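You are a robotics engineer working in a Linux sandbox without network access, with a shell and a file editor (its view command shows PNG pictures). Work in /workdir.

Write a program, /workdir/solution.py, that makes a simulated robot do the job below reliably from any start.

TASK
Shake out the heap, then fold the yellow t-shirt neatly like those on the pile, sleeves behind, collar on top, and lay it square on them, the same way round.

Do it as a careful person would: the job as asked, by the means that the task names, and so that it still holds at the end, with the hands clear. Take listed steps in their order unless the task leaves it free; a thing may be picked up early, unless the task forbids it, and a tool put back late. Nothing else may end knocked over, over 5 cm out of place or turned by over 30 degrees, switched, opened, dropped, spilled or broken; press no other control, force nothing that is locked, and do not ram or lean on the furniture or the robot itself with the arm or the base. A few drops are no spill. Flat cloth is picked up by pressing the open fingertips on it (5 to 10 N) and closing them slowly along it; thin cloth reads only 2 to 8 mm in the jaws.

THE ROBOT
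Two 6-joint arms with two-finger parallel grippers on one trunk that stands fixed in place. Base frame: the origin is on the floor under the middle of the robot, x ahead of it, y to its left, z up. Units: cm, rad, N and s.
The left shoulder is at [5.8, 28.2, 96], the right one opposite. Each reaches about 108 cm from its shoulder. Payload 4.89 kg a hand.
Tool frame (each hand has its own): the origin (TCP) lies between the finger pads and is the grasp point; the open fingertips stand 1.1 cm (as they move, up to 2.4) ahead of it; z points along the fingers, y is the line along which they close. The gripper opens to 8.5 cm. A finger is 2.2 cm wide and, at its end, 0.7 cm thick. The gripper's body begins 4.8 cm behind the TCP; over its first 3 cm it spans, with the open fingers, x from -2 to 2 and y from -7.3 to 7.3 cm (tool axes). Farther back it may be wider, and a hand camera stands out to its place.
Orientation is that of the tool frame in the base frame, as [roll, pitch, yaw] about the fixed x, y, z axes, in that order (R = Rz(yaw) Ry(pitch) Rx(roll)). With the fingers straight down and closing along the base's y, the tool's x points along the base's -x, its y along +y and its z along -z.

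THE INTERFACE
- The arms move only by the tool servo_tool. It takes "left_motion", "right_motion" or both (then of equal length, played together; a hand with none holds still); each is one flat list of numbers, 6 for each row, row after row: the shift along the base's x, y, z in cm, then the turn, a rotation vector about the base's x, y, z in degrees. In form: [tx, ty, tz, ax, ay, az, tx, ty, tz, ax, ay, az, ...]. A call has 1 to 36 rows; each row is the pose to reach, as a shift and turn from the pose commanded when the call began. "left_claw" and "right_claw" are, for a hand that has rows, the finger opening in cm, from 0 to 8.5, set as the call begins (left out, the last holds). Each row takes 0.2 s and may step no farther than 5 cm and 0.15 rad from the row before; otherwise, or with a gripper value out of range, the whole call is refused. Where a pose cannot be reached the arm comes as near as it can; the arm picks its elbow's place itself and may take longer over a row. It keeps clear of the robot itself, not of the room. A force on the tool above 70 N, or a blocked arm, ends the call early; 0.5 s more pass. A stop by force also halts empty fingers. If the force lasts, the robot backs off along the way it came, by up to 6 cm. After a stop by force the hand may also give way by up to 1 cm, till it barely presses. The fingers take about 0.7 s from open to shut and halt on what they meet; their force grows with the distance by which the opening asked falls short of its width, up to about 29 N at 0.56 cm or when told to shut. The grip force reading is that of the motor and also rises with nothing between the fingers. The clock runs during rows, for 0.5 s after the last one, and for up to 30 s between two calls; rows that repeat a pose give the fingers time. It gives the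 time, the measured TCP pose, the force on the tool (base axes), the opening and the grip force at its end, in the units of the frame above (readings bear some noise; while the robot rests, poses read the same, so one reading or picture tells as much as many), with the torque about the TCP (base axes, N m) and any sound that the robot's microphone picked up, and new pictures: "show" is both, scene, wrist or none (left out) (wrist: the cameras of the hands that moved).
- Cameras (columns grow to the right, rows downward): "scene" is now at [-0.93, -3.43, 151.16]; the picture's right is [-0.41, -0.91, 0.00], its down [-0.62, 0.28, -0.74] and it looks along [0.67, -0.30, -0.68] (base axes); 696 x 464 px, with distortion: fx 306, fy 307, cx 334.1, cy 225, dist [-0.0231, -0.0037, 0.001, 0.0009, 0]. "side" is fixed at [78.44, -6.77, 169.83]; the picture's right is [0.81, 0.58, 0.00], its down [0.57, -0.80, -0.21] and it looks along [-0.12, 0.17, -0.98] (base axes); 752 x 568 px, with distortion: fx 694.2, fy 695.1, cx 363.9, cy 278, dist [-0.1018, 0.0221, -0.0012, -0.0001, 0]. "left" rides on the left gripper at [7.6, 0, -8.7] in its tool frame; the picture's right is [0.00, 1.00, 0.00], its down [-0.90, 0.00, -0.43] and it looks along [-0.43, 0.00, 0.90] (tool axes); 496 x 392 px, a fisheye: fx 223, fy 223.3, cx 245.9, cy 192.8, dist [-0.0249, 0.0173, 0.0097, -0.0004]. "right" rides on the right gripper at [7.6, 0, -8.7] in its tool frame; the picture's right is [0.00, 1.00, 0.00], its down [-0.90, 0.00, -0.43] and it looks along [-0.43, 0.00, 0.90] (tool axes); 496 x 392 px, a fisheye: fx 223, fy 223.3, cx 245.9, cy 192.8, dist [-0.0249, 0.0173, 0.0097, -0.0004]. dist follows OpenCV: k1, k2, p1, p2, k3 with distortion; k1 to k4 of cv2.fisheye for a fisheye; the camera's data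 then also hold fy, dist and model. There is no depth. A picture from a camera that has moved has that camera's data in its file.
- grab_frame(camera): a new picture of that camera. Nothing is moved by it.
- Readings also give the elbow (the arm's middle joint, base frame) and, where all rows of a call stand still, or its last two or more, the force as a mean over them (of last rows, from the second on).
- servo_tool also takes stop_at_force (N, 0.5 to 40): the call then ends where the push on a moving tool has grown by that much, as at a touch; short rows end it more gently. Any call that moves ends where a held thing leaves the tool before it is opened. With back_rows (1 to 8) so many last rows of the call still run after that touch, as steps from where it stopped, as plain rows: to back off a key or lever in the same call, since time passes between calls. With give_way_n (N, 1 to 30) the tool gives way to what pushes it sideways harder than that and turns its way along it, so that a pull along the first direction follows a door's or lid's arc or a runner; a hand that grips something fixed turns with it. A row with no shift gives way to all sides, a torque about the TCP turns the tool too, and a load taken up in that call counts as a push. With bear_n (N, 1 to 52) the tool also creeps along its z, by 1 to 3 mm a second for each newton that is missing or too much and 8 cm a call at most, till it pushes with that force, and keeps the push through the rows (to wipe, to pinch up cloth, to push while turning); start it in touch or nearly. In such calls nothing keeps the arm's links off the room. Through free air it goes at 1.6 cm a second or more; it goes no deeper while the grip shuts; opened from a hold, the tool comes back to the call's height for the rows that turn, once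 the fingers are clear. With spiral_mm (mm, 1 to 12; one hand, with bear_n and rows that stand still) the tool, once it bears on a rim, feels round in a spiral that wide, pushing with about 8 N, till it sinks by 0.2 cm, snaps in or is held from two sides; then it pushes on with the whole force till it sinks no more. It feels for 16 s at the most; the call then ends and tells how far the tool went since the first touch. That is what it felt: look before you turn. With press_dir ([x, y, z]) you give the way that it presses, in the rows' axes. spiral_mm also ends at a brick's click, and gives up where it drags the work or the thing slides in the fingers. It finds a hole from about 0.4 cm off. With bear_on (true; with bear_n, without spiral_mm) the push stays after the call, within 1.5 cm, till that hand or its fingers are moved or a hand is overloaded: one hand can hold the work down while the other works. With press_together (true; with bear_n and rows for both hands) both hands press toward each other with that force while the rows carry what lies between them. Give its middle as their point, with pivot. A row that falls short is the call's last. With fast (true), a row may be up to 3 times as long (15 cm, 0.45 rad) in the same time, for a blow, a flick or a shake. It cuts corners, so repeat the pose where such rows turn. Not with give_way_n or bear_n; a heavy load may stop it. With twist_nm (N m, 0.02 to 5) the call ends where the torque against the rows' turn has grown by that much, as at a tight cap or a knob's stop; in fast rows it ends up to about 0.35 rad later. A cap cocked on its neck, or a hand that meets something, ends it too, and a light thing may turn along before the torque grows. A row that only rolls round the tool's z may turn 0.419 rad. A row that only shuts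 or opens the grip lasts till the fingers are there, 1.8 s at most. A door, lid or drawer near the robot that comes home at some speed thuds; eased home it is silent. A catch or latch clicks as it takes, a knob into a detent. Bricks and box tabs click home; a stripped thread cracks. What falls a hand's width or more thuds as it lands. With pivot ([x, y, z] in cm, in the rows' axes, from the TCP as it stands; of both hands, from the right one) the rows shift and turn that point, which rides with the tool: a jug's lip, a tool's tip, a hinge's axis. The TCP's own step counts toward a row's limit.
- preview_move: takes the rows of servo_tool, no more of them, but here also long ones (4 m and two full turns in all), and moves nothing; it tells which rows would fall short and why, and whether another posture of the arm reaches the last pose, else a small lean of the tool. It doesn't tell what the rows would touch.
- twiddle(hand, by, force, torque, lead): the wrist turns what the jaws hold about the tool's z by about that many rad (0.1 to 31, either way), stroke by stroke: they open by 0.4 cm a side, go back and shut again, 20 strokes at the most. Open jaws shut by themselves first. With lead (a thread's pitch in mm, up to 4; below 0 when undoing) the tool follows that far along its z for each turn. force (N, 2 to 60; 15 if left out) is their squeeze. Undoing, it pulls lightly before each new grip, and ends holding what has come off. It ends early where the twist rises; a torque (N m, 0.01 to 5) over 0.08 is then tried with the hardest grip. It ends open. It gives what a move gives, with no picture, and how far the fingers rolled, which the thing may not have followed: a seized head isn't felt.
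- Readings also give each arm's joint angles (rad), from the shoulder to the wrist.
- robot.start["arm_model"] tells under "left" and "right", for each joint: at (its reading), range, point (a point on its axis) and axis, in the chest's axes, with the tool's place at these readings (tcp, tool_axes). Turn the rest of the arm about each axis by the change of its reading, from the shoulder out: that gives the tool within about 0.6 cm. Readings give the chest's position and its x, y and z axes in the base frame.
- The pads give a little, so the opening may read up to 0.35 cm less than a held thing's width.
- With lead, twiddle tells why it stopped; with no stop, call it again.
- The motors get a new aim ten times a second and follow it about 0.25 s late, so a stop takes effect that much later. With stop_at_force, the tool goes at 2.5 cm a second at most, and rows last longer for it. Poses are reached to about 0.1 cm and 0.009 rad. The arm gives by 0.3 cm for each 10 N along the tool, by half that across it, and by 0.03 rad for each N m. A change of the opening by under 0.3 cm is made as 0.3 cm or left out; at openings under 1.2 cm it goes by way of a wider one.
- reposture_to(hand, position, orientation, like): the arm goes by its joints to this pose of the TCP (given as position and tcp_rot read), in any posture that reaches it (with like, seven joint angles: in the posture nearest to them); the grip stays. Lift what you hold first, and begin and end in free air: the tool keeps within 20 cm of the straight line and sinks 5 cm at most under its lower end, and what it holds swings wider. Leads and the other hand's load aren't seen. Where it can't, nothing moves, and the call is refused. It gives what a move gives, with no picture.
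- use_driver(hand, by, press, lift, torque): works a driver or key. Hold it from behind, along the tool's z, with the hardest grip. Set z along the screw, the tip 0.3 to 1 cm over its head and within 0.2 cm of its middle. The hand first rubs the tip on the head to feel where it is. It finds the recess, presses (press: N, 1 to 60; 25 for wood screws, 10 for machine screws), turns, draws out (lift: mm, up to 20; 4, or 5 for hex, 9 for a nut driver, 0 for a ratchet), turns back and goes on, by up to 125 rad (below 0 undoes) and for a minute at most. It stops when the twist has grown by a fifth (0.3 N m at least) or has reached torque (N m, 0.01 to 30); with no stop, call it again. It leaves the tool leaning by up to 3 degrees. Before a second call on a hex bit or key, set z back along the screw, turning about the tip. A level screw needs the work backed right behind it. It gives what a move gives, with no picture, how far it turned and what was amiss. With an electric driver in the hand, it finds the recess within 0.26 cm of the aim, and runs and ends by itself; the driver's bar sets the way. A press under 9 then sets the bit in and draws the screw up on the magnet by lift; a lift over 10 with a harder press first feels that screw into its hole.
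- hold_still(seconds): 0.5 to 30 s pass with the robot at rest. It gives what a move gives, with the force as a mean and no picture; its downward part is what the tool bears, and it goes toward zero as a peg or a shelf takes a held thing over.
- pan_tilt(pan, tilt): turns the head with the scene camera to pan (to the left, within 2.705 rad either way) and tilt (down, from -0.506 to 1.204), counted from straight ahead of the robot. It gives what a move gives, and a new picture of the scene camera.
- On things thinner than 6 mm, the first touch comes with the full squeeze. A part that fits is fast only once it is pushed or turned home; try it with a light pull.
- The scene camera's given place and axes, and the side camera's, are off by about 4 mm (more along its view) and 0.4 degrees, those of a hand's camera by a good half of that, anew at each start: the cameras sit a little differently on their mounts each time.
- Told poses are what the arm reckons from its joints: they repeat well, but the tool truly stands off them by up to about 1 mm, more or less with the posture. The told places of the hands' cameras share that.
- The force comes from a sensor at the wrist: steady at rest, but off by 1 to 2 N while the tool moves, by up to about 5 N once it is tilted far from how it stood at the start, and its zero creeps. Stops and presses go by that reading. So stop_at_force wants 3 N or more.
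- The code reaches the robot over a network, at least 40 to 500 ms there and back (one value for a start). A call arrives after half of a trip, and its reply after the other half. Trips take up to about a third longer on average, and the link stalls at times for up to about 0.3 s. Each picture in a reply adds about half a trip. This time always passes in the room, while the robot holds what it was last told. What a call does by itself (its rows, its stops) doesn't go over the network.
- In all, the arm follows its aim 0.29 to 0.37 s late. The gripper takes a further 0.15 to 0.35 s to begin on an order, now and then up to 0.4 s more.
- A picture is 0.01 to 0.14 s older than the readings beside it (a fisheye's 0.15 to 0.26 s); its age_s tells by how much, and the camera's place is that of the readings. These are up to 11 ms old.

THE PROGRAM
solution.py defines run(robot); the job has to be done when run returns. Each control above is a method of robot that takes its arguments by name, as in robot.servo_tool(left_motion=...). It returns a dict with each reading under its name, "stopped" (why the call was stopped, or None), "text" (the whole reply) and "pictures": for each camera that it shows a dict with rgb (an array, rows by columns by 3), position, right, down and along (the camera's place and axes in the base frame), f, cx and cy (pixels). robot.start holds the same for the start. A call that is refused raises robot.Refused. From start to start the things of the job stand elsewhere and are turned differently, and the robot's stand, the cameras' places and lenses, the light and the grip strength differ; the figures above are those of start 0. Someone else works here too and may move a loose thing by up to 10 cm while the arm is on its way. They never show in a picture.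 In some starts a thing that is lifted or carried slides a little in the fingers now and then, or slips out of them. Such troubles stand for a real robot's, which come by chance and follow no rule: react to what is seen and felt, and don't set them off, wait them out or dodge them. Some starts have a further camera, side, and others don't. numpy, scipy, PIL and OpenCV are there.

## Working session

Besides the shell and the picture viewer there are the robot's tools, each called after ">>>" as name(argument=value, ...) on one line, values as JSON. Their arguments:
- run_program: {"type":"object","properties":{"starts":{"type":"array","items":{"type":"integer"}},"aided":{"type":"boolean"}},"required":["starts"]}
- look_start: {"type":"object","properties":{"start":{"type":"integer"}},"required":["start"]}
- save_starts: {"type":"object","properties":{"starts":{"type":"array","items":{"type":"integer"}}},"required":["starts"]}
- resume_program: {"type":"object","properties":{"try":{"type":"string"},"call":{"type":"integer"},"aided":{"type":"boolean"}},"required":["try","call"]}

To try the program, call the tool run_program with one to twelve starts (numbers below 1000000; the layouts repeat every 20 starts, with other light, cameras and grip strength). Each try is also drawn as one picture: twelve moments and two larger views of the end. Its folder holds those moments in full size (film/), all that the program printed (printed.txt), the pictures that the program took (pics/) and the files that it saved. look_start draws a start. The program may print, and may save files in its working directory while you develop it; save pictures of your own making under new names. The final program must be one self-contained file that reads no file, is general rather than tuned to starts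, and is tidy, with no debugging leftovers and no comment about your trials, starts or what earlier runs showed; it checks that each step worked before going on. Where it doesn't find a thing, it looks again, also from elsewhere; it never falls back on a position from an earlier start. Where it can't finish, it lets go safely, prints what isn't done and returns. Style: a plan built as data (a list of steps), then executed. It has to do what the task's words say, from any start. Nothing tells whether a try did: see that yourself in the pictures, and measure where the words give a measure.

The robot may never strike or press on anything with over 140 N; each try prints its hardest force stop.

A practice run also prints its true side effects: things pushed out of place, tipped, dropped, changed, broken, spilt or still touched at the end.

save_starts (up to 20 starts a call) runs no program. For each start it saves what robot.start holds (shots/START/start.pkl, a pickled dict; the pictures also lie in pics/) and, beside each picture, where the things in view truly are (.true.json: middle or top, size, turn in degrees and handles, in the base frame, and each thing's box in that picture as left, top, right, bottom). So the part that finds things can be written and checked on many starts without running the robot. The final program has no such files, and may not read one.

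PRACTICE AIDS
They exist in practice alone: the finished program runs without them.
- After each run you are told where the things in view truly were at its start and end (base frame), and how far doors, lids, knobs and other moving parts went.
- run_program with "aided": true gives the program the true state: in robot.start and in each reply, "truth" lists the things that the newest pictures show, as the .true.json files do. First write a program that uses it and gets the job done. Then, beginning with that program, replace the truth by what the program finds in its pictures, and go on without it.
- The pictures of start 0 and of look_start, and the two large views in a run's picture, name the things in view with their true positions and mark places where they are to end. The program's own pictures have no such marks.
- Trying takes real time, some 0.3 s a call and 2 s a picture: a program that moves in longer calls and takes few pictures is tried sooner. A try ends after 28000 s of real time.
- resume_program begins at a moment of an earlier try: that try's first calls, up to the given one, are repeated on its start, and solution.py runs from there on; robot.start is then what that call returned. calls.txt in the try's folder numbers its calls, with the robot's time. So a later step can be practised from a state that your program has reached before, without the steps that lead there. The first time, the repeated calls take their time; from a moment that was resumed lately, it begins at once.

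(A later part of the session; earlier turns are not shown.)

```bash
cd /workdir; ls; ls src src_old; wc -l src/*; for k in 0 12 19 13 14 15 17 18 5 8 9 10; do echo "== $k"; cat runs/008_start$k/log.txt | cut -c1-260; done
```

```text
__pycache__
cam.py
dev.py
devx.py
fake.py
layouts.json
mont.py
pics
plc.py
runs
shots
solution.py
src
src_old
start0
tab.py
tmp
src:
a_head.py
b_arm.py
c_cam.py
e_see.py

src_old:
a_head.py
b_arm.py
c_cam.py
d_fit.py
f_act.py
   86 src/a_head.py
  308 src/b_arm.py
  120 src/c_cam.py
  137 src/e_see.py
  651 total
== 0
#1 servo 10 {'left_claw': 8.5, 'show': 'wrist'} c0.1 w6 t2.8  |l [50.9, -6.7, 121.0] (0, 0, 0) F[-0.7, 0.6, -0.2] w8.51 |r [57.8, -46.6, 108.0] (-5, 0, 0) F[0.5, 0.1, -0.1] w8.51
      own [[81.1, 1.3, 74.2], [83.7, -6.2, 74.2], [71.6, -9.3, 74.1], [87.9, 0.0, 74.3]] neck [77.1, -16.4, 74.2] open 0.18 top 87.1
#2 servo 12 {'left_claw': 8.5, 'show': 'wrist'} c0.0 w11 t6.2  |l [64.9, 39.4, 121.0] (0, 0, 0) F[0.2, 0.5, -0.2] w8.51 |r [62.9, -10.6, 121.0] (0, 0, 0) F[0.0, -0.5, -0.3] w8.51
      own [[81.1, 1.3, 74.2], [83.7, -6.2, 74.2], [71.6, -9.3, 74.1], [87.9, 0.0, 74.3]] neck [77.1, -16.4, 74.2] open 0.18 top 87.1
74.2 33.503486624311144 107.85548361410949 -25.72231403445695 122.1296829553414 [49.17948512 12.95368446] 1.2453641891479492 [23.39664608 28.35199699] 77.80000000000001 18
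{'px': 49.0, 'py': 13.5, 'yaw': 1.0, 'xb': 108.0, 'ye': -25.0}
#3 servo 10 {'left_claw': 8.5, 'show': 'wrist'} c0.9 w19 t10.0  |l [48.6, 71.8, 108.0] (34, 0, 0) F[-0.2, -0.3, -0.5] w8.51 |r [81.3, -6.7, 98.2] (25, 0, 0) F[0.0, 0.0, 0.0] w8.51
      own [[81.1, 1.3, 74.2], [83.7, -6.2, 74.2], [71.6, -9.3, 74.1], [87.9, 0.0, 74.3]] neck [77.1, -16.4, 74.2] open 0.18 top 87.1
#4 servo 11 {'left_claw': 8.5, 'show': 'wrist'} c0.0 w25 t13.2  |l [48.6, 71.8, 108.0] (34, 0, 0) F[-0.1, -0.2, -0.7] w8.51 |r [45.4, 21.0, 101.8] (96, 0, 0) F[0.2, -0.1, 0.1] w8.51
      own [[81.1, 1.3, 74.2], [83.7, -6.2, 74.2], [71.6, -9.3, 74.1], [87.9, 0.0, 74.3]] neck [77.1, -16.4, 74.2] open 0.18 top 87.1
F -90 -90 [37.8 22.4] r 37.3 spare [20.   2.5] apart [1.7 1.7] right hand would fall short: row 1, 2 (row 1: joint 6 at its end (1 is at the shoulder); short by 9.0 cm and 1.065 rad; another posture of the arm reaches the last pose)
F 0 0 [37.8 22.4] r 37.3 spare [20.   2.5] apart [3.7 3.7] every row is in reach
F -90 90 [37.8 22.4] r 37.3 spare [20.   2.5] apart [3.7 3.7] every row is in reach
F 90 90 [37.8 22.4] r 37.3 spare [20.   2.5] apart [1.7 1.7] every row is in reach
#5 servo 15 {'left_claw': 8.5} c0.0 w33 t18.1  |l [48.6, 71.8, 108.0] (34, 0, 0) F[-0.7, -0.3, -0.2] w8.51 |r [57.8, -46.5, 108.1] (-4, 0, 0) F[-0.2, 0.5, 0.2] w8.51
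near -30 -90 81 left hand would fall short: row 9, 10, 11, 12 (row 9: the arm would meet the robot's body; short by 2.0 cm and 0.0 rad; no clear posture reaches the last pose from here; it does with the tool turned by [0.262, 0.0, 0.0] rad about the base axes)
near -30 -90 95 left hand would fall short: row 11, 12 (row 11: the arm would meet the robot's body; short by 0.9 cm and 0.0 rad; no clear posture reaches the last pose from here; it does with the tool turned by [0.192, 0.192, 0.0] rad about the base axes)
near -30 0 81 left hand would fall short: row 9, 10, 11, 12 (row 9: the arm would meet the robot's body; short by 1.9 cm and 0.0 rad; no clear posture reaches the last pose from here; it does with the tool turned by [0.0, 0.524, 0.0] rad about the base axes)
near -30 0 95 every row is in reach
near 10 -90 81 left hand would fall short: row 9, 10, 11, 12 (row 9: the arm would meet the robot's body; short by 2.0 cm and 0.0 rad; no clear posture reaches the last pose from here; it does with the tool turned by [0.262, 0.0, 0.0] rad about the base axes)
near 10 -90 95 left hand would fall short: row 11, 12 (row 11: the arm would meet the robot's body; short by 0.8 cm and 0.0 rad; no clear posture reaches the last pose from here; it does with the tool turned by [0.0, 0.262, 0.0] rad about the base axes)
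near 10 0 81 left hand would fall short: row 9, 10, 11, 12 (row 9: the arm would meet the robot's body; short by 2.0 cm and 0.0 rad; no clear posture reaches the last pose from here; it does with the tool turned by [0.262, 0.0, 0.0] rad about the base axes)
near 10 0 95 left hand would fall short: row 11, 12 (row 11: the arm would meet the robot's body; short by 0.8 cm and 0.0 rad; no clear posture reaches the last pose from here; it does with the tool turned by [0.0, 0.262, 0.0] rad about the base axes)
== 12
#1 servo 8 {'left_claw': 8.5, 'show': 'wrist'} c0.0 w4 t2.4  |l [49.2, -22.3, 120.9] (0, 3, -4) F[-0.2, 0.4, -0.1] w8.53 |r [57.7, -46.6, 108.0] (-4, 0, 0) F[-0.5, -0.4, 0.7] w8.53
      own [[84.6, -9.2, 74.2], [85.2, -17.1, 74.2], [72.7, -17.2, 74.1], [90.9, -12.3, 74.3]] neck [76.2, -25.4, 74.2] open 0.18 top 87.1
#2 servo 12 {'left_claw': 8.5, 'show': 'wrist'} c0.0 w9 t5.7  |l [63.2, 23.9, 121.0] (0, 0, 0) F[-0.1, -0.5, -0.1] w8.53 |r [61.2, -26.2, 121.0] (0, 0, 0) F[-1.0, -0.1, -0.1] w8.53
      own [[84.6, -9.2, 74.2], [85.2, -17.1, 74.2], [72.7, -17.2, 74.1], [90.9, -12.3, 74.3]] neck [76.2, -25.4, 74.2] open 0.18 top 87.1
73.8 31.22768184974058 112.75466673676695 -40.439024199322965 109.08796068770341 [50.99117429 -2.67553176] 2.2025980949401855 [23.47302935 28.52698489] 77.6 23
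{'px': 51.3, 'py': -2.6, 'yaw': 2.0, 'xb': 113.8, 'ye': -40.1}
#3 servo 13 {'left_claw': 8.5, 'show': 'wrist'} c0.9 w16 t10.1  |l [48.6, 71.8, 108.0] (35, 0, 0) F[-0.2, -0.4, -0.1] w8.53 |r [82.8, -17.0, 97.7] (18, 0, 0) F[0.1, -0.1, 0.5] w8.53
      own [[84.6, -9.2, 74.2], [85.2, -17.1, 74.2], [72.7, -17.2, 74.1], [90.9, -12.3, 74.3]] neck [76.2, -25.4, 74.2] open 0.18 top 87.1
#4 servo 19 {'left_claw': 8.5, 'show': 'wrist'} c0.0 w23 t14.9  |l [48.1, -11.2, 101.6] (-89, 0, 0) F[-0.3, 0.0, -0.3] w8.53 |r [57.8, -46.6, 108.0] (-5, 0, 0) F[-0.1, 1.0, -0.4] w8.53
      own [[84.6, -9.2, 74.2], [85.2, -17.1, 74.2], [72.7, -17.2, 74.1], [90.9, -12.3, 74.3]] neck [76.2, -25.4, 74.2] open 0.18 top 87.1
F -90 -90 [39.4  6.6] r 48.7 spare [14.9 14. ] apart [1.7 1.7] every row is in reach
F 0 0 [39.4  6.6] r 48.7 spare [14.9 14. ] apart [3.7 3.7] every row is in reach
F -90 90 [39.4  6.6] r 48.7 spare [14.9 14. ] apart [3.7 3.7] every row is in reach
F 90 90 [39.4  6.6] r 48.7 spare [14.9 14. ] apart [1.7 1.7] left hand would fall short: row 1, 2 (row 1: joint 6 at its end (1 is at the shoulder); short by 9.0 cm and 1.134 rad; another posture of the arm reaches the last pose)
#5 servo 18 {'left_claw': 8.5} c0.0 w30 t19.7  |l [48.6, 71.8, 108.0] (34, 0, 0) F[-0.1, -0.8, 0.0] w8.53 |r [57.8, -46.5, 108.0] (-5, 0, 0) F[-0.4, 0.2, 0.4] w8.53
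near -30 -90 81 left hand would fall short: row 9, 10, 11, 12 (row 9: the arm would meet the robot's body; short by 1.9 cm and 0.0 rad; no clear posture reaches the last pose from here; it does with the tool turned by [0.262, 0.0, 0.0] rad about the base axes)
near -30 -90 95 left hand would fall short: row 11, 12 (row 11: the arm would meet the robot's body; short by 0.9 cm and 0.0 rad; no clear posture reaches the last pose from here; it does with the tool turned by [0.192, 0.192, 0.0] rad about the base axes)
near -30 0 81 left hand would fall short: row 9, 10, 11, 12 (row 9: the arm would meet the robot's body; short by 2.0 cm and 0.0 rad; no clear posture reaches the last pose from here; it does with the tool turned by [0.0, 0.524, 0.0] rad about the base axes)
near -30 0 95 every row is in reach
near 10 -90 81 left hand would fall short: row 9, 10, 11, 12 (row 9: the arm would meet the robot's body; short by 1.9 cm and 0.0 rad; no clear posture reaches the last pose from here; it does with the tool turned by [0.262, 0.0, 0.0] rad about the base axes)
near 10 -90 95 left hand would fall short: row 11, 12 (row 11: the arm would meet the robot's body; short by 0.6 cm and 0.0 rad; no clear posture reaches the last pose from here; it does with the tool turned by [0.0, 0.262, 0.0] rad about the base axes)
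near 10 0 81 left hand would fall short: row 9, 10, 11, 12 (row 9: the arm would meet the robot's body; short by 1.9 cm and 0.0 rad; no clear posture reaches the last pose from here; it does with the tool turned by [0.262, 0.0, 0.0] rad about the base axes)
near 10 0 95 left hand would fall short: row 11, 12 (row 11: the arm would meet the robot's body; short by 0.8 cm and 0.0 rad; no clear posture reaches the last pose from here; it does with the tool turned by [0.0, 0.262, 0.0] rad about the base axes)
== 19
#1 servo 8 {'left_claw': 8.5, 'show': 'wrist'} c0.0 w4 t2.4  |l [42.6, -12.1, 121.0] (0, 0, 0) F[0.0, -0.3, -0.2] w8.51 |r [57.7, -46.6, 108.0] (-4, 0, 0) F[-0.1, -0.1, -0.7] w8.51
      own [[71.4, 0.5, 74.2], [75.3, -6.4, 74.2], [63.9, -11.6, 74.1], [78.4, 0.4, 74.3]] neck [70.5, -17.7, 74.2] open 0.18 top 87.1
#2 servo 12 {'left_claw': 8.5, 'show': 'wrist'} c0.0 w9 t5.8  |l [56.6, 33.8, 121.0] (0, 0, 0) F[-0.1, -0.4, -0.3] w8.51 |r [54.6, -16.0, 121.0] (0, 0, 0) F[0.2, -0.1, -0.5] w8.51
      own [[71.4, 0.5, 74.2], [75.3, -6.4, 74.2], [63.9, -11.6, 74.1], [78.4, 0.4, 74.3]] neck [70.5, -17.7, 74.2] open 0.18 top 87.1
72.8 21.573924121707723 104.20814527780436 -30.6446966338685 120.48952452222812 [41.8910347   8.17241394] -15.068489074707031 [24.02897677 28.63422116] 77.4 19
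{'px': 41.8, 'py': 8.1, 'yaw': -15.0, 'xb': 102.3, 'ye': -29.9}
#3 servo 10 {'left_claw': 8.5, 'show': 'wrist'} c0.8 w15 t9.6  |l [48.6, 71.9, 108.0] (34, 0, 0) F[-0.1, 0.2, 0.0] w8.51 |r [73.0, -7.3, 96.9] (27, 0, 0) F[-0.2, 0.0, 0.0] w8.51
      own [[71.4, 0.5, 74.2], [75.3, -6.4, 74.2], [63.9, -11.6, 74.1], [78.4, 0.4, 74.3]] neck [70.5, -17.7, 74.2] open 0.18 top 87.1
#4 servo 9 {'left_claw': 8.5, 'show': 'wrist'} c0.0 w19 t12.3  |l [48.6, 71.8, 108.0] (34, 0, 0) F[0.0, -0.1, 0.2] w8.51 |r [44.2, 11.5, 101.4] (54, 0, 0) F[0.0, -0.1, -0.3] w8.51
      own [[71.4, 0.5, 74.2], [75.3, -6.4, 74.2], [63.9, -11.6, 74.1], [78.4, 0.4, 74.3]] neck [70.5, -17.7, 74.2] open 0.18 top 87.1
F -90 -90 [33.6 20.5] r 35.0 spare [20.   0.2] apart [1.7 1.7] every row is in reach
F 0 0 [33.6 20.5] r 35.0 spare [20.   0.2] apart [3.7 3.7] every row is in reach
F -90 90 [33.6 20.5] r 35.0 spare [20.   0.2] apart [3.7 3.7] every row is in reach
F 90 90 [33.6 20.5] r 35.0 spare [20.   0.2] apart [1.7 1.7] every row is in reach
#5 servo 13 {'left_claw': 8.5} c0.0 w25 t16.4  |l [48.6, 71.8, 108.0] (35, 0, 0) F[-0.2, -0.3, 0.0] w8.51 |r [57.9, -46.6, 108.0] (-4, 0, 0) F[0.2, 0.2, -0.1] w8.51
near -30 -90 81 left hand would fall short: row 9, 10, 11, 12 (row 9: the arm would meet the robot's body; short by 2.0 cm and 0.0 rad; no clear posture reaches the last pose from here; it does with the tool turned by [0.262, 0.0, 0.0] rad about the base axes)
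near -30 -90 95 left hand would fall short: row 11, 12 (row 11: the arm would meet the robot's body; short by 0.9 cm and 0.0 rad; no clear posture reaches the last pose from here; it does with the tool turned by [0.192, 0.192, 0.0] rad about the base axes)
near -30 0 81 left hand would fall short: row 9, 10, 11, 12 (row 9: the arm would meet the robot's body; short by 2.0 cm and 0.0 rad; no clear posture reaches the last pose from here; it does with the tool turned by [0.0, 0.524, 0.0] rad about the base axes)
near -30 0 95 left hand would fall short: row 12 (row 12: the arm would meet the robot's body; short by 0.4 cm and 0.0 rad; no clear posture reaches the last pose from here; it does with the tool turned by [0.0, 0.262, 0.0] rad about the base axes)
near 10 -90 81 left hand would fall short: row 9, 10, 11, 12 (row 9: the arm would meet the robot's body; short by 1.9 cm and 0.0 rad; no clear posture reaches the last pose from here; it does with the tool turned by [0.262, 0.0, 0.0] rad about the base axes)
near 10 -90 95 left hand would fall short: row 11, 12 (row 11: the arm would meet the robot's body; short by 0.8 cm and 0.0 rad; no clear posture reaches the last pose from here; it does with the tool turned by [0.0, 0.262, 0.0] rad about the base axes)
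near 10 0 81 left hand would fall short: row 9, 10, 11, 12 (row 9: the arm would meet the robot's body; short by 2.0 cm and 0.0 rad; no clear posture reaches the last pose from here; it does with the tool turned by [0.262, 0.0, 0.0] rad about the base axes)
near 10 0 95 left hand would fall short: row 11, 12 (row 11: the arm would meet the robot's body; short by 0.8 cm and 0.0 rad; no clear posture reaches the last pose from here; it does with the tool turned by [0.0, 0.262, 0.0] rad about the base axes)
== 13
#1 servo 14 {'left_claw': 8.5, 'show': 'wrist'} c0.0 w6 t3.8  |l [40.8, 40.7, 121.0] (0, 0, 0) F[-0.2, 0.0, -0.3] w8.53 |r [57.8, -46.5, 108.0] (-4, 0, 0) F[-0.2, 0.1, 0.1] w8.53
      own [[74.9, 54.4, 74.2], [74.4, 46.5, 74.2], [62.0, 48.4, 74.1], [80.7, 50.5, 74.3]] neck [64.2, 39.7, 74.2] open 0.18 top 87.1
#2 servo 19 {'left_claw': 8.5, 'show': 'wrist'} c0.0 w12 t9.1  |l [54.7, 86.8, 121.0] (0, 0, 0) F[0.0, 0.0, 0.7] w8.53 |r [52.8, 36.7, 121.0] (0, 16, 28) F[-0.6, -0.4, -0.4] w8.53
      own [[74.9, 54.4, 74.2], [74.4, 46.5, 74.2], [62.0, 48.4, 74.1], [80.7, 50.5, 74.3]] neck [64.2, 39.7, 74.2] open 0.18 top 87.1
74.0 21.49732508385623 102.99361328315194 19.96344093471796 167.95972913401368 [42.74546918 60.71158503] -14.511062622070312 [23.60738612 28.4962882 ] 77.80000000000001 19
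{'px': 43.1, 'py': 60.7, 'yaw': -14.0, 'xb': 102.6, 'ye': 19.700000000000003}
#3 servo 19 {'left_claw': 8.5, 'show': 'wrist'} c0.8 w20 t15.2  |l [80.0, 47.5, 103.0] (4, 0, 0) F[-0.1, 0.6, 1.2] w8.53 |r [57.8, -46.6, 108.1] (-5, 0, 0) F[-0.2, 0.3, -0.1] w8.53
      own [[74.9, 54.4, 74.2], [74.4, 46.5, 74.2], [62.0, 48.4, 74.1], [80.7, 50.5, 74.3]] neck [64.2, 39.7, 74.2] open 0.18 top 87.1
#4 servo 11 {'left_claw': 8.5, 'show': 'wrist'} c0.1 w26 t19.0  |l [42.6, 69.6, 101.9] (71, 0, 0) F[0.0, -0.1, 0.3] w8.53 |r [57.8, -46.5, 107.9] (-4, 0, 0) F[-0.5, 0.1, -0.3] w8.53
      own [[74.9, 54.4, 74.2], [74.4, 46.5, 74.2], [62.0, 48.4, 74.1], [80.7, 50.5, 74.3]] neck [64.2, 39.7, 74.2] open 0.18 top 87.1
F -90 -90 [34.3 72.9] r 41.9 spare [18.1 -3.9] apart [-0.2 -5.2] right hand would fall short: row 1, 2 (row 1: joint 3 at its end (1 is at the shoulder); short by 26.3 cm and 0.454 rad; no clear posture reaches the last pose from here)
F 0 0 [34.3 72.9] r 41.9 spare [20.   7.2] apart [-0.2 -5.2] right hand would fall short: row 1, 2 (row 1: joint 3 at its end (1 is at the shoulder); short by 26.3 cm and 0.035 rad; no clear posture reaches the last pose from here)
F -90 90 [34.3 72.9] r 41.9 spare [18.1 -3.9] apart [-0.2 -5.2] right hand would fall short: row 1, 2 (row 1: joint 3 at its end (1 is at the shoulder); short by 26.5 cm and 0.367 rad; no clear posture reaches the last pose from here)
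F 90 90 [34.3 72.9] r 41.9 spare [20.   7.2] apart [-0.2 -5.2] right hand would fall short: row 1, 2 (row 1: joint 3 at its end (1 is at the shoulder); short by 26.5 cm and 0.367 rad; no clear posture reaches the last pose from here)
== 14
#1 servo 7 {'left_claw': 8.5, 'show': 'wrist'} c0.0 w5 t2.3  |l [44.4, 0.1, 121.0] (0, 0, 0) F[0.1, -1.0, -1.0] w8.51 |r [57.8, -46.5, 108.0] (-4, 0, 0) F[0.7, 0.6, -0.3] w8.51
      own [[75.4, 12.1, 74.2], [79.6, 5.4, 74.2], [68.6, -0.5, 74.1], [82.4, 12.4, 74.3]] neck [75.5, -6.1, 74.2] open 0.18 top 87.1
< truncated 4 characters >ervo 12 {'left_claw': 8.5, 'show': 'wrist'} c0.0 w11 t5.9  |l [58.5, 46.0, 121.1] (0, 0, 0) F[-0.6, -0.3, 0.5] w8.51 |r [56.5, -3.9, 121.0] (0, 0, 0) F[-0.3, 0.4, 0.0] w8.51
      own [[75.4, 12.1, 74.2], [79.6, 5.4, 74.2], [68.6, -0.5, 74.1], [82.4, 12.4, 74.3]] neck [75.5, -6.1, 74.2] open 0.18 top 87.1
73.0 21.241535321281603 103.40222903547347 -20.332292298368117 129.82840141582375 [46.57188218 19.99805456] -3.74298095703125 [23.46153305 28.66069371] 77.60000000000001 18
{'px': 46.8, 'py': 19.9, 'yaw': -3.0, 'xb': 101.8, 'ye': -18.6}
#3 servo 12 {'left_claw': 8.5, 'show': 'wrist'} c0.9 w20 t10.3  |l [77.4, 4.3, 97.0] (-27, 0, 0) F[-0.4, -0.2, -0.1] w8.51 |r [57.8, -46.6, 108.0] (-4, 0, 0) F[0.4, 1.1, 0.7] w8.51
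      own [[75.4, 12.1, 74.2], [79.6, 5.4, 74.2], [68.6, -0.5, 74.1], [82.4, 12.4, 74.3]] neck [75.5, -6.1, 74.2] open 0.18 top 87.1
#4 servo 8 {'left_claw': 8.5, 'show': 'wrist'} c0.0 w25 t13.1  |l [50.2, 18.2, 106.6] (-28, 0, 0) F[0.1, -1.0, -0.1] w8.51 |r [57.8, -46.5, 108.0] (-4, 0, 0) F[0.3, 0.5, 0.5] w8.51
      own [[75.4, 12.1, 74.2], [79.6, 5.4, 74.2], [68.6, -0.5, 74.1], [82.4, 12.4, 74.3]] neck [75.5, -6.1, 74.2] open 0.18 top 87.1
F -90 -90 [36.  30.4] r 32.2 spare [20.  -2.6] apart [1.7 1.7] every row is in reach
F 0 0 [36.  30.4] r 32.2 spare [20.  -2.6] apart [3.7 3.7] every row is in reach
F -90 90 [36.  30.4] r 32.2 spare [20.  -2.6] apart [3.7 3.7] every row is in reach
F 90 90 [36.  30.4] r 32.2 spare [20.  -2.6] apart [1.7 1.7] every row is in reach
== 15
#1 servo 11 {'left_claw': 8.5, 'show': 'wrist'} c0.0 w5 t3.0  |l [46.0, 3.4, 121.0] (0, 0, 0) F[0.1, 0.4, 0.3] w8.53 |r [57.8, -46.6, 108.0] (-5, 0, 0) F[0.3, 0.2, 0.1] w8.53
      own [[74.7, 9.9, 74.2], [75.6, 2.0, 74.2], [63.1, 1.6, 74.1], [81.2, 7.1, 74.3]] neck [66.9, -6.5, 74.2] open 0.18 top 87.1
#2 servo 12 {'left_claw': 8.5, 'show': 'wrist'} c0.0 w10 t6.4  |l [60.1, 49.4, 121.0] (0, 0, 0) F[0.2, -0.6, 0.2] w8.53 |r [58.1, -0.6, 121.0] (0, 0, 0) F[0.0, -0.1, 0.0] w8.53
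      own [[74.7, 9.9, 74.2], [75.6, 2.0, 74.2], [63.1, 1.6, 74.1], [81.2, 7.1, 74.3]] neck [66.9, -6.5, 74.2] open 0.18 top 87.1
73.0 26.989982262994733 104.13650590567387 -15.078801640168361 135.06772200251078 [42.31324408 23.74446018] -9.462326049804688 [23.83785316 28.64652364] 77.0 19
{'px': 42.1, 'py': 23.6, 'yaw': -10.0, 'xb': 101.6, 'ye': -14.899999999999999}
#3 servo 13 {'left_claw': 8.5, 'show': 'wrist'} c0.9 w17 t11.0  |l [73.2, 2.0, 97.0] (-30, 0, 0) F[0.4, 0.2, 0.5] w8.53 |r [57.8, -46.6, 108.0] (-4, 0, 0) F[0.3, 0.0, 0.1] w8.53
      own [[74.7, 9.9, 74.2], [75.6, 2.0, 74.2], [63.1, 1.6, 74.1], [81.2, 7.1, 74.3]] neck [66.9, -6.5, 74.2] open 0.18 top 87.1
#4 servo 18 {'left_claw': 8.5, 'show': 'wrist'} c0.0 w23 t15.6  |l [48.6, 71.9, 108.0] (34, 0, 0) F[0.4, 0.0, -0.4] w8.53 |r [44.3, 27.3, 100.9] (61, 0, 0) F[0.3, -1.0, 0.8] w8.53
      own [[74.7, 9.9, 74.2], [75.6, 2.0, 74.2], [63.1, 1.6, 74.1], [81.2, 7.1, 74.3]] neck [66.9, -6.5, 74.2] open 0.18 top 87.1
F -90 -90 [32.9 35.2] r 27.7 spare [20. -7.] apart [1.7 1.7] every row is in reach
F 0 0 [32.9 35.2] r 27.7 spare [20. -7.] apart [3.7 3.7] every row is in reach
F -90 90 [32.9 35.2] r 27.7 spare [20. -7.] apart [3.7 3.7] every row is in reach
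F 90 90 [32.9 35.2] r 27.7 spare [20. -7.] apart [1.7 1.7] every row is in reach
== 17
#1 servo 11 {'left_claw': 8.5, 'show': 'wrist'} c0.0 w6 t3.1  |l [42.0, -8.1, 120.9] (0, 0, 0) F[0.1, -0.1, 0.2] w8.5 |r [57.8, -46.5, 108.0] (-4, 0, 0) F[0.4, -0.3, 0.3] w8.5
      own [[80.3, 8.7, 74.2], [79.4, 0.8, 74.2], [67.1, 3.1, 74.1], [85.9, 4.5, 74.3]] neck [69.0, -5.6, 74.2] open 0.18 top 87.1
#2 servo 12 {'left_claw': 8.5, 'show': 'wrist'} c0.0 w11 t7.0  |l [56.1, 38.0, 121.1] (0, 0, 0) F[0.0, -0.3, 0.3] w8.5 |r [54.0, -12.0, 121.0] (0, 0, 0) F[0.5, -0.6, -0.2] w8.5
      own [[80.3, 8.7, 74.2], [79.4, 0.8, 74.2], [67.1, 3.1, 74.1], [85.9, 4.5, 74.3]] neck [69.0, -5.6, 74.2] open 0.18 top 87.1
73.0 24.096335981395022 104.2278953760339 -20.440202234271258 125.69135716036763 [39.91211568 11.87557746] -1.0050888061523438 [23.57531976 28.63155939] 77.2 24
{'px': 39.9, 'py': 11.8, 'yaw': -1.0, 'xb': 102.4, 'ye': -20.2}
#3 servo 12 {'left_claw': 8.5, 'show': 'wrist'} c1.0 w18 t11.8  |l [77.1, 1.3, 96.9] (-29, 0, 0) F[0.4, 1.0, -1.0] w8.5 |r [57.8, -46.6, 108.0] (-4, 0, 0) F[0.1, 0.2, -0.1] w8.5
      own [[80.3, 8.7, 74.2], [79.4, 0.8, 74.2], [67.1, 3.1, 74.1], [85.9, 4.5, 74.3]] neck [69.0, -5.6, 74.2] open 0.18 top 87.1
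#4 servo 10 {'left_claw': 8.5, 'show': 'wrist'} c0.0 w23 t15.2  |l [37.6, 3.3, 101.3] (-86, 0, 0) F[0.5, -0.4, -0.6] w8.5 |r [57.8, -46.5, 108.0] (-4, 0, 0) F[0.0, 0.2, 0.1] w8.5
      own [[80.3, 8.7, 74.2], [79.4, 0.8, 74.2], [67.1, 3.1, 74.1], [85.9, 4.5, 74.3]] neck [69.0, -5.6, 74.2] open 0.18 top 87.1
F -90 -90 [28.9 21.8] r 30.5 spare [20.  -4.2] apart [1.7 1.7] every row is in reach
F 0 0 [28.9 21.8] r 30.5 spare [20.  -4.2] apart [3.7 3.7] every row is in reach
F -90 90 [28.9 21.8] r 30.5 spare [20.  -4.2] apart [3.7 3.7] every row is in reach
F 90 90 [28.9 21.8] r 30.5 spare [20.  -4.2] apart [1.7 1.7] every row is in reach
== 18
#1 servo 9 {'left_claw': 8.5, 'show': 'wrist'} c0.0 w5 t2.6  |l [48.7, 15.5, 121.0] (0, 0, 0) F[0.2, 0.1, 0.2] w8.53 |r [57.8, -46.5, 108.0] (-4, 0, 0) F[-0.1, 0.4, 0.6] w8.53
      own [[80.5, 29.6, 74.2], [80.9, 21.7, 74.2], [68.4, 22.1, 74.1], [86.7, 26.5, 74.3]] neck [71.7, 13.7, 74.2] open 0.18 top 87.1
#2 servo 14 {'left_claw': 8.5, 'show': 'wrist'} c0.0 w11 t6.2  |l [62.7, 61.7, 121.0] (0, 0, 0) F[0.2, 0.0, -0.1] w8.53 |r [60.7, 11.6, 120.9] (0, 4, 3) F[-0.2, 0.0, -0.1] w8.53
      own [[80.5, 29.6, 74.2], [80.9, 21.7, 74.2], [68.4, 22.1, 74.1], [86.7, 26.5, 74.3]] neck [71.7, 13.7, 74.2] open 0.18 top 87.1
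73.4 31.099758951909315 109.02496411300922 -5.938985061843738 143.48622009925614 [47.06236153 35.52361752] -3.7781982421875 [23.64660809 28.92520516] 77.60000000000001 19
{'px': 46.9, 'py': 35.9, 'yaw': -3.0, 'xb': 107.4, 'ye': -5.600000000000001}
#3 servo 14 {'left_claw': 8.5, 'show': 'wrist'} c0.9 w20 t10.8  |l [82.4, 20.8, 102.4] (-15, 0, 0) F[0.5, -0.1, 0.2] w8.53 |r [57.7, -46.6, 108.1] (-4, 0, 0) F[-0.1, 0.1, 0.2] w8.53
      own [[80.5, 29.6, 74.2], [80.9, 21.7, 74.2], [68.4, 22.1, 74.1], [86.7, 26.5, 74.3]] neck [71.7, 13.7, 74.2] open 0.18 top 87.1
#4 servo 8 {'left_claw': 8.5, 'show': 'wrist'} c0.0 w25 t13.4  |l [55.0, 34.3, 106.7] (-8, 0, 0) F[-0.1, -0.2, -0.2] w8.53 |r [57.8, -46.6, 108.0] (-5, 0, 0) F[-0.4, -0.1, 0.8] w8.53
      own [[80.5, 29.6, 74.2], [80.9, 21.7, 74.2], [68.4, 22.1, 74.1], [86.7, 26.5, 74.3]] neck [71.7, 13.7, 74.2] open 0.18 top 87.1
F -90 -90 [36.5 45.9] r 30.8 spare [20. -4.] apart [1.7 1.7] right hand would fall short: row 1 (row 1: joint 3 at its end (1 is at the shoulder); short by 2.0 cm and 0.035 rad; another posture of the arm reaches the last pose)
F 0 0 [36.5 45.9] r 30.8 spare [20. -4.] apart [3.7 2.9] right hand would fall short: row 1 (row 1: joint 3 at its end (1 is at the shoulder); short by 2.1 cm and 0.0 rad; another posture of the arm reaches the last pose)
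F -90 90 [36.5 45.9] r 30.8 spare [20. -4.] apart [3.7 3.7] right hand would fall short: row 1 (row 1: joint 3 at its end (1 is at the shoulder); short by 2.1 cm and 0.035 rad; another posture of the arm reaches the last pose)
F 90 90 [36.5 45.9] r 30.8 spare [20. -4.] apart [1.7 1.7] right hand would fall short: row 1 (row 1: joint 3 at its end (1 is at the shoulder); short by 2.1 cm and 0.035 rad; another posture of the arm reaches the last pose)
== 5
#1 servo 10 {'left_claw': 8.5, 'show': 'wrist'} c0.1 w6 t2.8  |l [43.1, -1.2, 121.0] (0, 0, 0) F[0.7, 0.2, 0.5] w8.53 |r [57.8, -46.5, 108.0] (-5, 0, 0) F[0.3, -0.2, 0.1] w8.53
      own [[75.3, 15.2, 74.2], [77.5, 7.6, 74.2], [65.2, 5.2, 74.1], [82.1, 13.5, 74.3]] neck [70.2, -2.3, 74.2] open 0.18 top 87.1
#2 servo 12 {'left_claw': 8.5, 'show': 'wrist'} c0.0 w11 t6.1  |l [57.1, 44.9, 121.0] (0, 0, 0) F[0.5, 0.3, 0.7] w8.53 |r [55.2, -5.2, 121.0] (0, 0, 0) F[-0.3, -0.3, 0.1] w8.53
      own [[75.3, 15.2, 74.2], [77.5, 7.6, 74.2], [65.2, 5.2, 74.1], [82.1, 13.5, 74.3]] neck [70.2, -2.3, 74.2] open 0.18 top 87.1
73.4 22.381053105256818 103.53776583570709 -20.274512629234422 129.38220010121586 [43.20940947 18.55384374] -7.733589172363281 [23.66854855 28.65671273] 77.4 20
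{'px': 43.4, 'py': 18.5, 'yaw': -8.0, 'xb': 101.4, 'ye': -20.0}
#3 servo 12 {'left_claw': 8.5, 'show': 'wrist'} c0.9 w19 t10.3  |l [75.1, 7.2, 97.4] (-27, 0, 0) F[0.1, 0.1, 1.0] w8.53 |r [57.8, -46.6, 108.0] (-4, 0, 0) F[-0.5, -0.1, 0.3] w8.53
      own [[75.3, 15.2, 74.2], [77.5, 7.6, 74.2], [65.2, 5.2, 74.1], [82.1, 13.5, 74.3]] neck [70.2, -2.3, 74.2] open 0.18 top 87.1
#4 servo 17 {'left_claw': 8.5, 'show': 'wrist'} c0.0 w27 t14.6  |l [48.6, 71.9, 108.0] (35, 0, 0) F[0.5, -0.4, 1.5] w8.53 |r [45.3, 21.9, 101.4] (58, 0, 0) F[0.0, -0.7, 0.3] w8.53
      own [[75.3, 15.2, 74.2], [77.5, 7.6, 74.2], [65.2, 5.2, 74.1], [82.1, 13.5, 74.3]] neck [70.2, -2.3, 74.2] open 0.18 top 87.1
F -90 -90 [33.4 29.7] r 30.1 spare [20.  -4.7] apart [1.7 1.7] every row is in reach
F 0 0 [33.4 29.7] r 30.1 spare [20.  -4.7] apart [3.7 3.7] every row is in reach
F -90 90 [33.4 29.7] r 30.1 spare [20.  -4.7] apart [3.7 3.7] every row is in reach
F 90 90 [33.4 29.7] r 30.1 spare [20.  -4.7] apart [1.7 1.7] every row is in reach
== 8
#1 servo 9 {'left_claw': 8.5, 'show': 'wrist'} c0.0 w6 t2.6  |l [46.7, 1.0, 121.0] (0, 0, 0) F[0.1, 0.9, -0.4] w8.5 |r [57.8, -46.5, 108.0] (-5, 0, 0) F[-0.8, 0.1, 0.2] w8.5
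      own [[80.9, 21.4, 74.2], [83.2, 13.8, 74.2], [70.9, 11.3, 74.1], [87.7, 19.8, 74.3]] neck [76.0, 3.9, 74.2] open 0.18 top 87.1
#2 servo 12 {'left_claw': 8.5, 'show': 'wrist'} c0.0 w11 t5.9  |l [60.6, 47.0, 121.0] (0, 0, 0) F[0.2, 0.0, -0.2] w8.5 |r [58.6, -3.0, 121.0] (0, 0, 0) F[-0.3, -0.8, 0.1] w8.5
      own [[80.9, 21.4, 74.2], [83.2, 13.8, 74.2], [70.9, 11.3, 74.1], [87.7, 19.8, 74.3]] neck [76.0, 3.9, 74.2] open 0.18 top 87.1
73.4 27.402440645151557 109.36783939333671 -9.631631206546551 134.8337675416386 [45.13514002 21.10106817] -7.4314117431640625 [23.47506192 28.46539875] 77.60000000000001 26
{'px': 44.6, 'py': 20.8, 'yaw': -7.0, 'xb': 108.6, 'ye': -10.2}
#3 servo 11 {'left_claw': 8.5, 'show': 'wrist'} c0.9 w19 t9.8  |l [80.8, 13.3, 97.3] (-21, 0, 0) F[-0.1, 0.5, 0.2] w8.5 |r [57.8, -46.6, 108.1] (-5, 0, 0) F[0.0, -0.5, 0.0] w8.5
      own [[80.9, 21.4, 74.2], [83.2, 13.8, 74.2], [70.9, 11.3, 74.1], [87.7, 19.8, 74.3]] neck [76.0, 3.9, 74.2] open 0.18 top 87.1
#4 servo 17 {'left_claw': 8.5, 'show': 'wrist'} c0.0 w27 t14.1  |l [48.5, 71.9, 108.1] (35, 0, 0) F[0.0, -0.1, 0.0] w8.5 |r [47.2, 24.5, 101.6] (58, 0, 0) F[-0.7, -0.2, 0.3] w8.5
      own [[80.9, 21.4, 74.2], [83.2, 13.8, 74.2], [70.9, 11.3, 74.1], [87.7, 19.8, 74.3]] neck [76.0, 3.9, 74.2] open 0.18 top 87.1
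F -90 -90 [35.3 32.2] r 30.9 spare [20.  -3.9] apart [1.7 1.7] every row is in reach
F 0 0 [35.3 32.2] r 30.9 spare [20.  -3.9] apart [3.7 3.7] every row is in reach
F -90 90 [35.3 32.2] r 30.9 spare [20.  -3.9] apart [3.7 3.7] every row is in reach
F 90 90 [35.3 32.2] r 30.9 spare [20.  -3.9] apart [1.7 1.7] every row is in reach
== 9
#1 servo 9 {'left_claw': 8.5, 'show': 'wrist'} c0.0 w6 t2.7  |l [46.3, 2.5, 121.0] (0, 0, 0) F[-0.1, 0.9, 0.4] w8.51 |r [57.8, -46.5, 108.0] (-4, 0, 0) F[0.1, -0.4, -0.3] w8.51
      own [[78.2, 3.2, 74.2], [77.3, -4.6, 74.2], [65.0, -2.2, 74.1], [83.8, -1.0, 74.3]] neck [66.8, -11.0, 74.2] open 0.18 top 87.1
#2 servo 12 {'left_claw': 8.5, 'show': 'wrist'} c0.0 w12 t6.2  |l [60.3, 48.6, 121.0] (0, 0, 0) F[-0.3, 0.0, -0.1] w8.51 |r [58.3, -1.4, 121.0] (0, 0, 0) F[-0.2, -0.2, 0.9] w8.51
      own [[78.2, 3.2, 74.2], [77.3, -4.6, 74.2], [65.0, -2.2, 74.1], [83.8, -1.0, 74.3]] neck [66.8, -11.0, 74.2] open 0.18 top 87.1
73.4 22.090429493868843 104.13916588494354 -20.130553200221424 129.41818319085328 [45.86479769 20.643815  ] 8.746162414550781 [23.41680638 28.54873639] 78.00000000000001 20
{'px': 45.6, 'py': 20.6, 'yaw': 9.0, 'xb': 102.6, 'ye': -19.9}
#3 servo 8 {'left_claw': 8.5, 'show': 'wrist'} c0.9 w20 t9.9  |l [48.6, 71.8, 108.0] (34, 0, 0) F[-0.2, 0.2, 0.5] w8.51 |r [75.0, -4.1, 97.5] (28, 0, 0) F[-0.6, -0.6, 0.3] w8.51
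      own [[78.2, 3.2, 74.2], [77.3, -4.6, 74.2], [65.0, -2.2, 74.1], [83.8, -1.0, 74.3]] neck [66.8, -11.0, 74.2] open 0.18 top 87.1
#4 servo 11 {'left_claw': 8.5, 'show': 'wrist'} c0.0 w26 t13.2  |l [48.6, 71.8, 108.0] (34, 0, 0) F[0.1, 0.0, 0.1] w8.51 |r [41.2, 28.3, 102.0] (102, 0, 0) F[-0.2, -1.0, -0.2] w8.51
      own [[78.2, 3.2, 74.2], [77.3, -4.6, 74.2], [65.0, -2.2, 74.1], [83.8, -1.0, 74.3]] neck [66.8, -11.0, 74.2] open 0.18 top 87.1
F -90 -90 [33.3 28.5] r 30.5 spare [20.  -4.3] apart [1.7 1.7] right hand would fall short: row 1, 2 (row 1: joint 6 at its end (1 is at the shoulder); short by 10.0 cm and 1.117 rad; another posture of the arm reaches the last pose)
F 0 0 [33.3 28.5] r 30.5 spare [20.  -4.3] apart [3.7 3.7] every row is in reach
F -90 90 [33.3 28.5] r 30.5 spare [20.  -4.3] apart [3.7 3.7] every row is in reach
F 90 90 [33.3 28.5] r 30.5 spare [20.  -4.3] apart [1.7 1.7] every row is in reach
== 10
#1 servo 10 {'left_claw': 8.5, 'show': 'wrist'} c0.0 w5 t2.8  |l [50.1, 3.6, 121.0] (0, 0, 0) F[0.1, -0.1, 0.2] w8.52 |r [57.8, -46.5, 108.0] (-4, 0, 0) F[0.0, -0.4, -0.3] w8.52
      own [[81.5, 23.1, 74.2], [82.5, 15.3, 74.2], [70.0, 14.6, 74.1], [88.0, 20.5, 74.3]] neck [74.0, 6.6, 74.2] open 0.18 top 87.1
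#2 servo 12 {'left_claw': 8.5, 'show': 'wrist'} c0.0 w10 t6.2  |l [64.1, 49.7, 121.0] (0, 0, 0) F[-0.3, -0.2, 0.1] w8.52 |r [62.1, -0.3, 121.0] (0, 0, 0) F[-0.1, 0.1, -0.1] w8.52
      own [[81.5, 23.1, 74.2], [82.5, 15.3, 74.2], [70.0, 14.6, 74.1], [88.0, 20.5, 74.3]] neck [74.0, 6.6, 74.2] open 0.18 top 87.1
73.4 33.370000000000005 108.87 -10.694999999999993 137.305 [49.12  23.555] 0.0 [23.25 28.5 ] 77.60000000000001 23
{'px': 49.4, 'py': 23.9, 'yaw': 0.0, 'xb': 108.4, 'ye': -9.100000000000001}
#3 servo 12 {'left_claw': 8.5, 'show': 'wrist'} c0.9 w17 t10.4  |l [83.8, 13.9, 102.4] (-20, 0, 0) F[-0.2, 0.1, 0.3] w8.52 |r [57.8, -46.6, 108.0] (-4, 0, 0) F[0.3, -0.4, -0.2] w8.52
      own [[81.5, 23.1, 74.2], [82.5, 15.3, 74.2], [70.0, 14.6, 74.1], [88.0, 20.5, 74.3]] neck [74.0, 6.6, 74.2] open 0.18 top 87.1
#4 servo 8 {'left_claw': 8.5, 'show': 'wrist'} c0.0 w21 t12.9  |l [52.8, 22.0, 106.6] (-23, 0, 0) F[0.5, 0.0, 0.1] w8.52 |r [57.8, -46.5, 108.0] (-5, 0, 0) F[0.2, -0.2, -0.1] w8.52
      own [[81.5, 23.1, 74.2], [82.5, 15.3, 74.2], [70.0, 14.6, 74.1], [88.0, 20.5, 74.3]] neck [74.0, 6.6, 74.2] open 0.18 top 87.1
F -90 -90 [37.9 33.3] r 33.1 spare [20.  -1.7] apart [1.7 1.7] every row is in reach
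F 0 0 [37.9 33.3] r 33.1 spare [20.  -1.7] apart [3.7 3.7] every row is in reach
F -90 90 [37.9 33.3] r 33.1 spare [20.  -1.7] apart [3.7 3.7] every row is in reach
F 90 90 [37.9 33.3] r 33.1 spare [20.  -1.7] apart [1.7 1.7] every row is in reach
```

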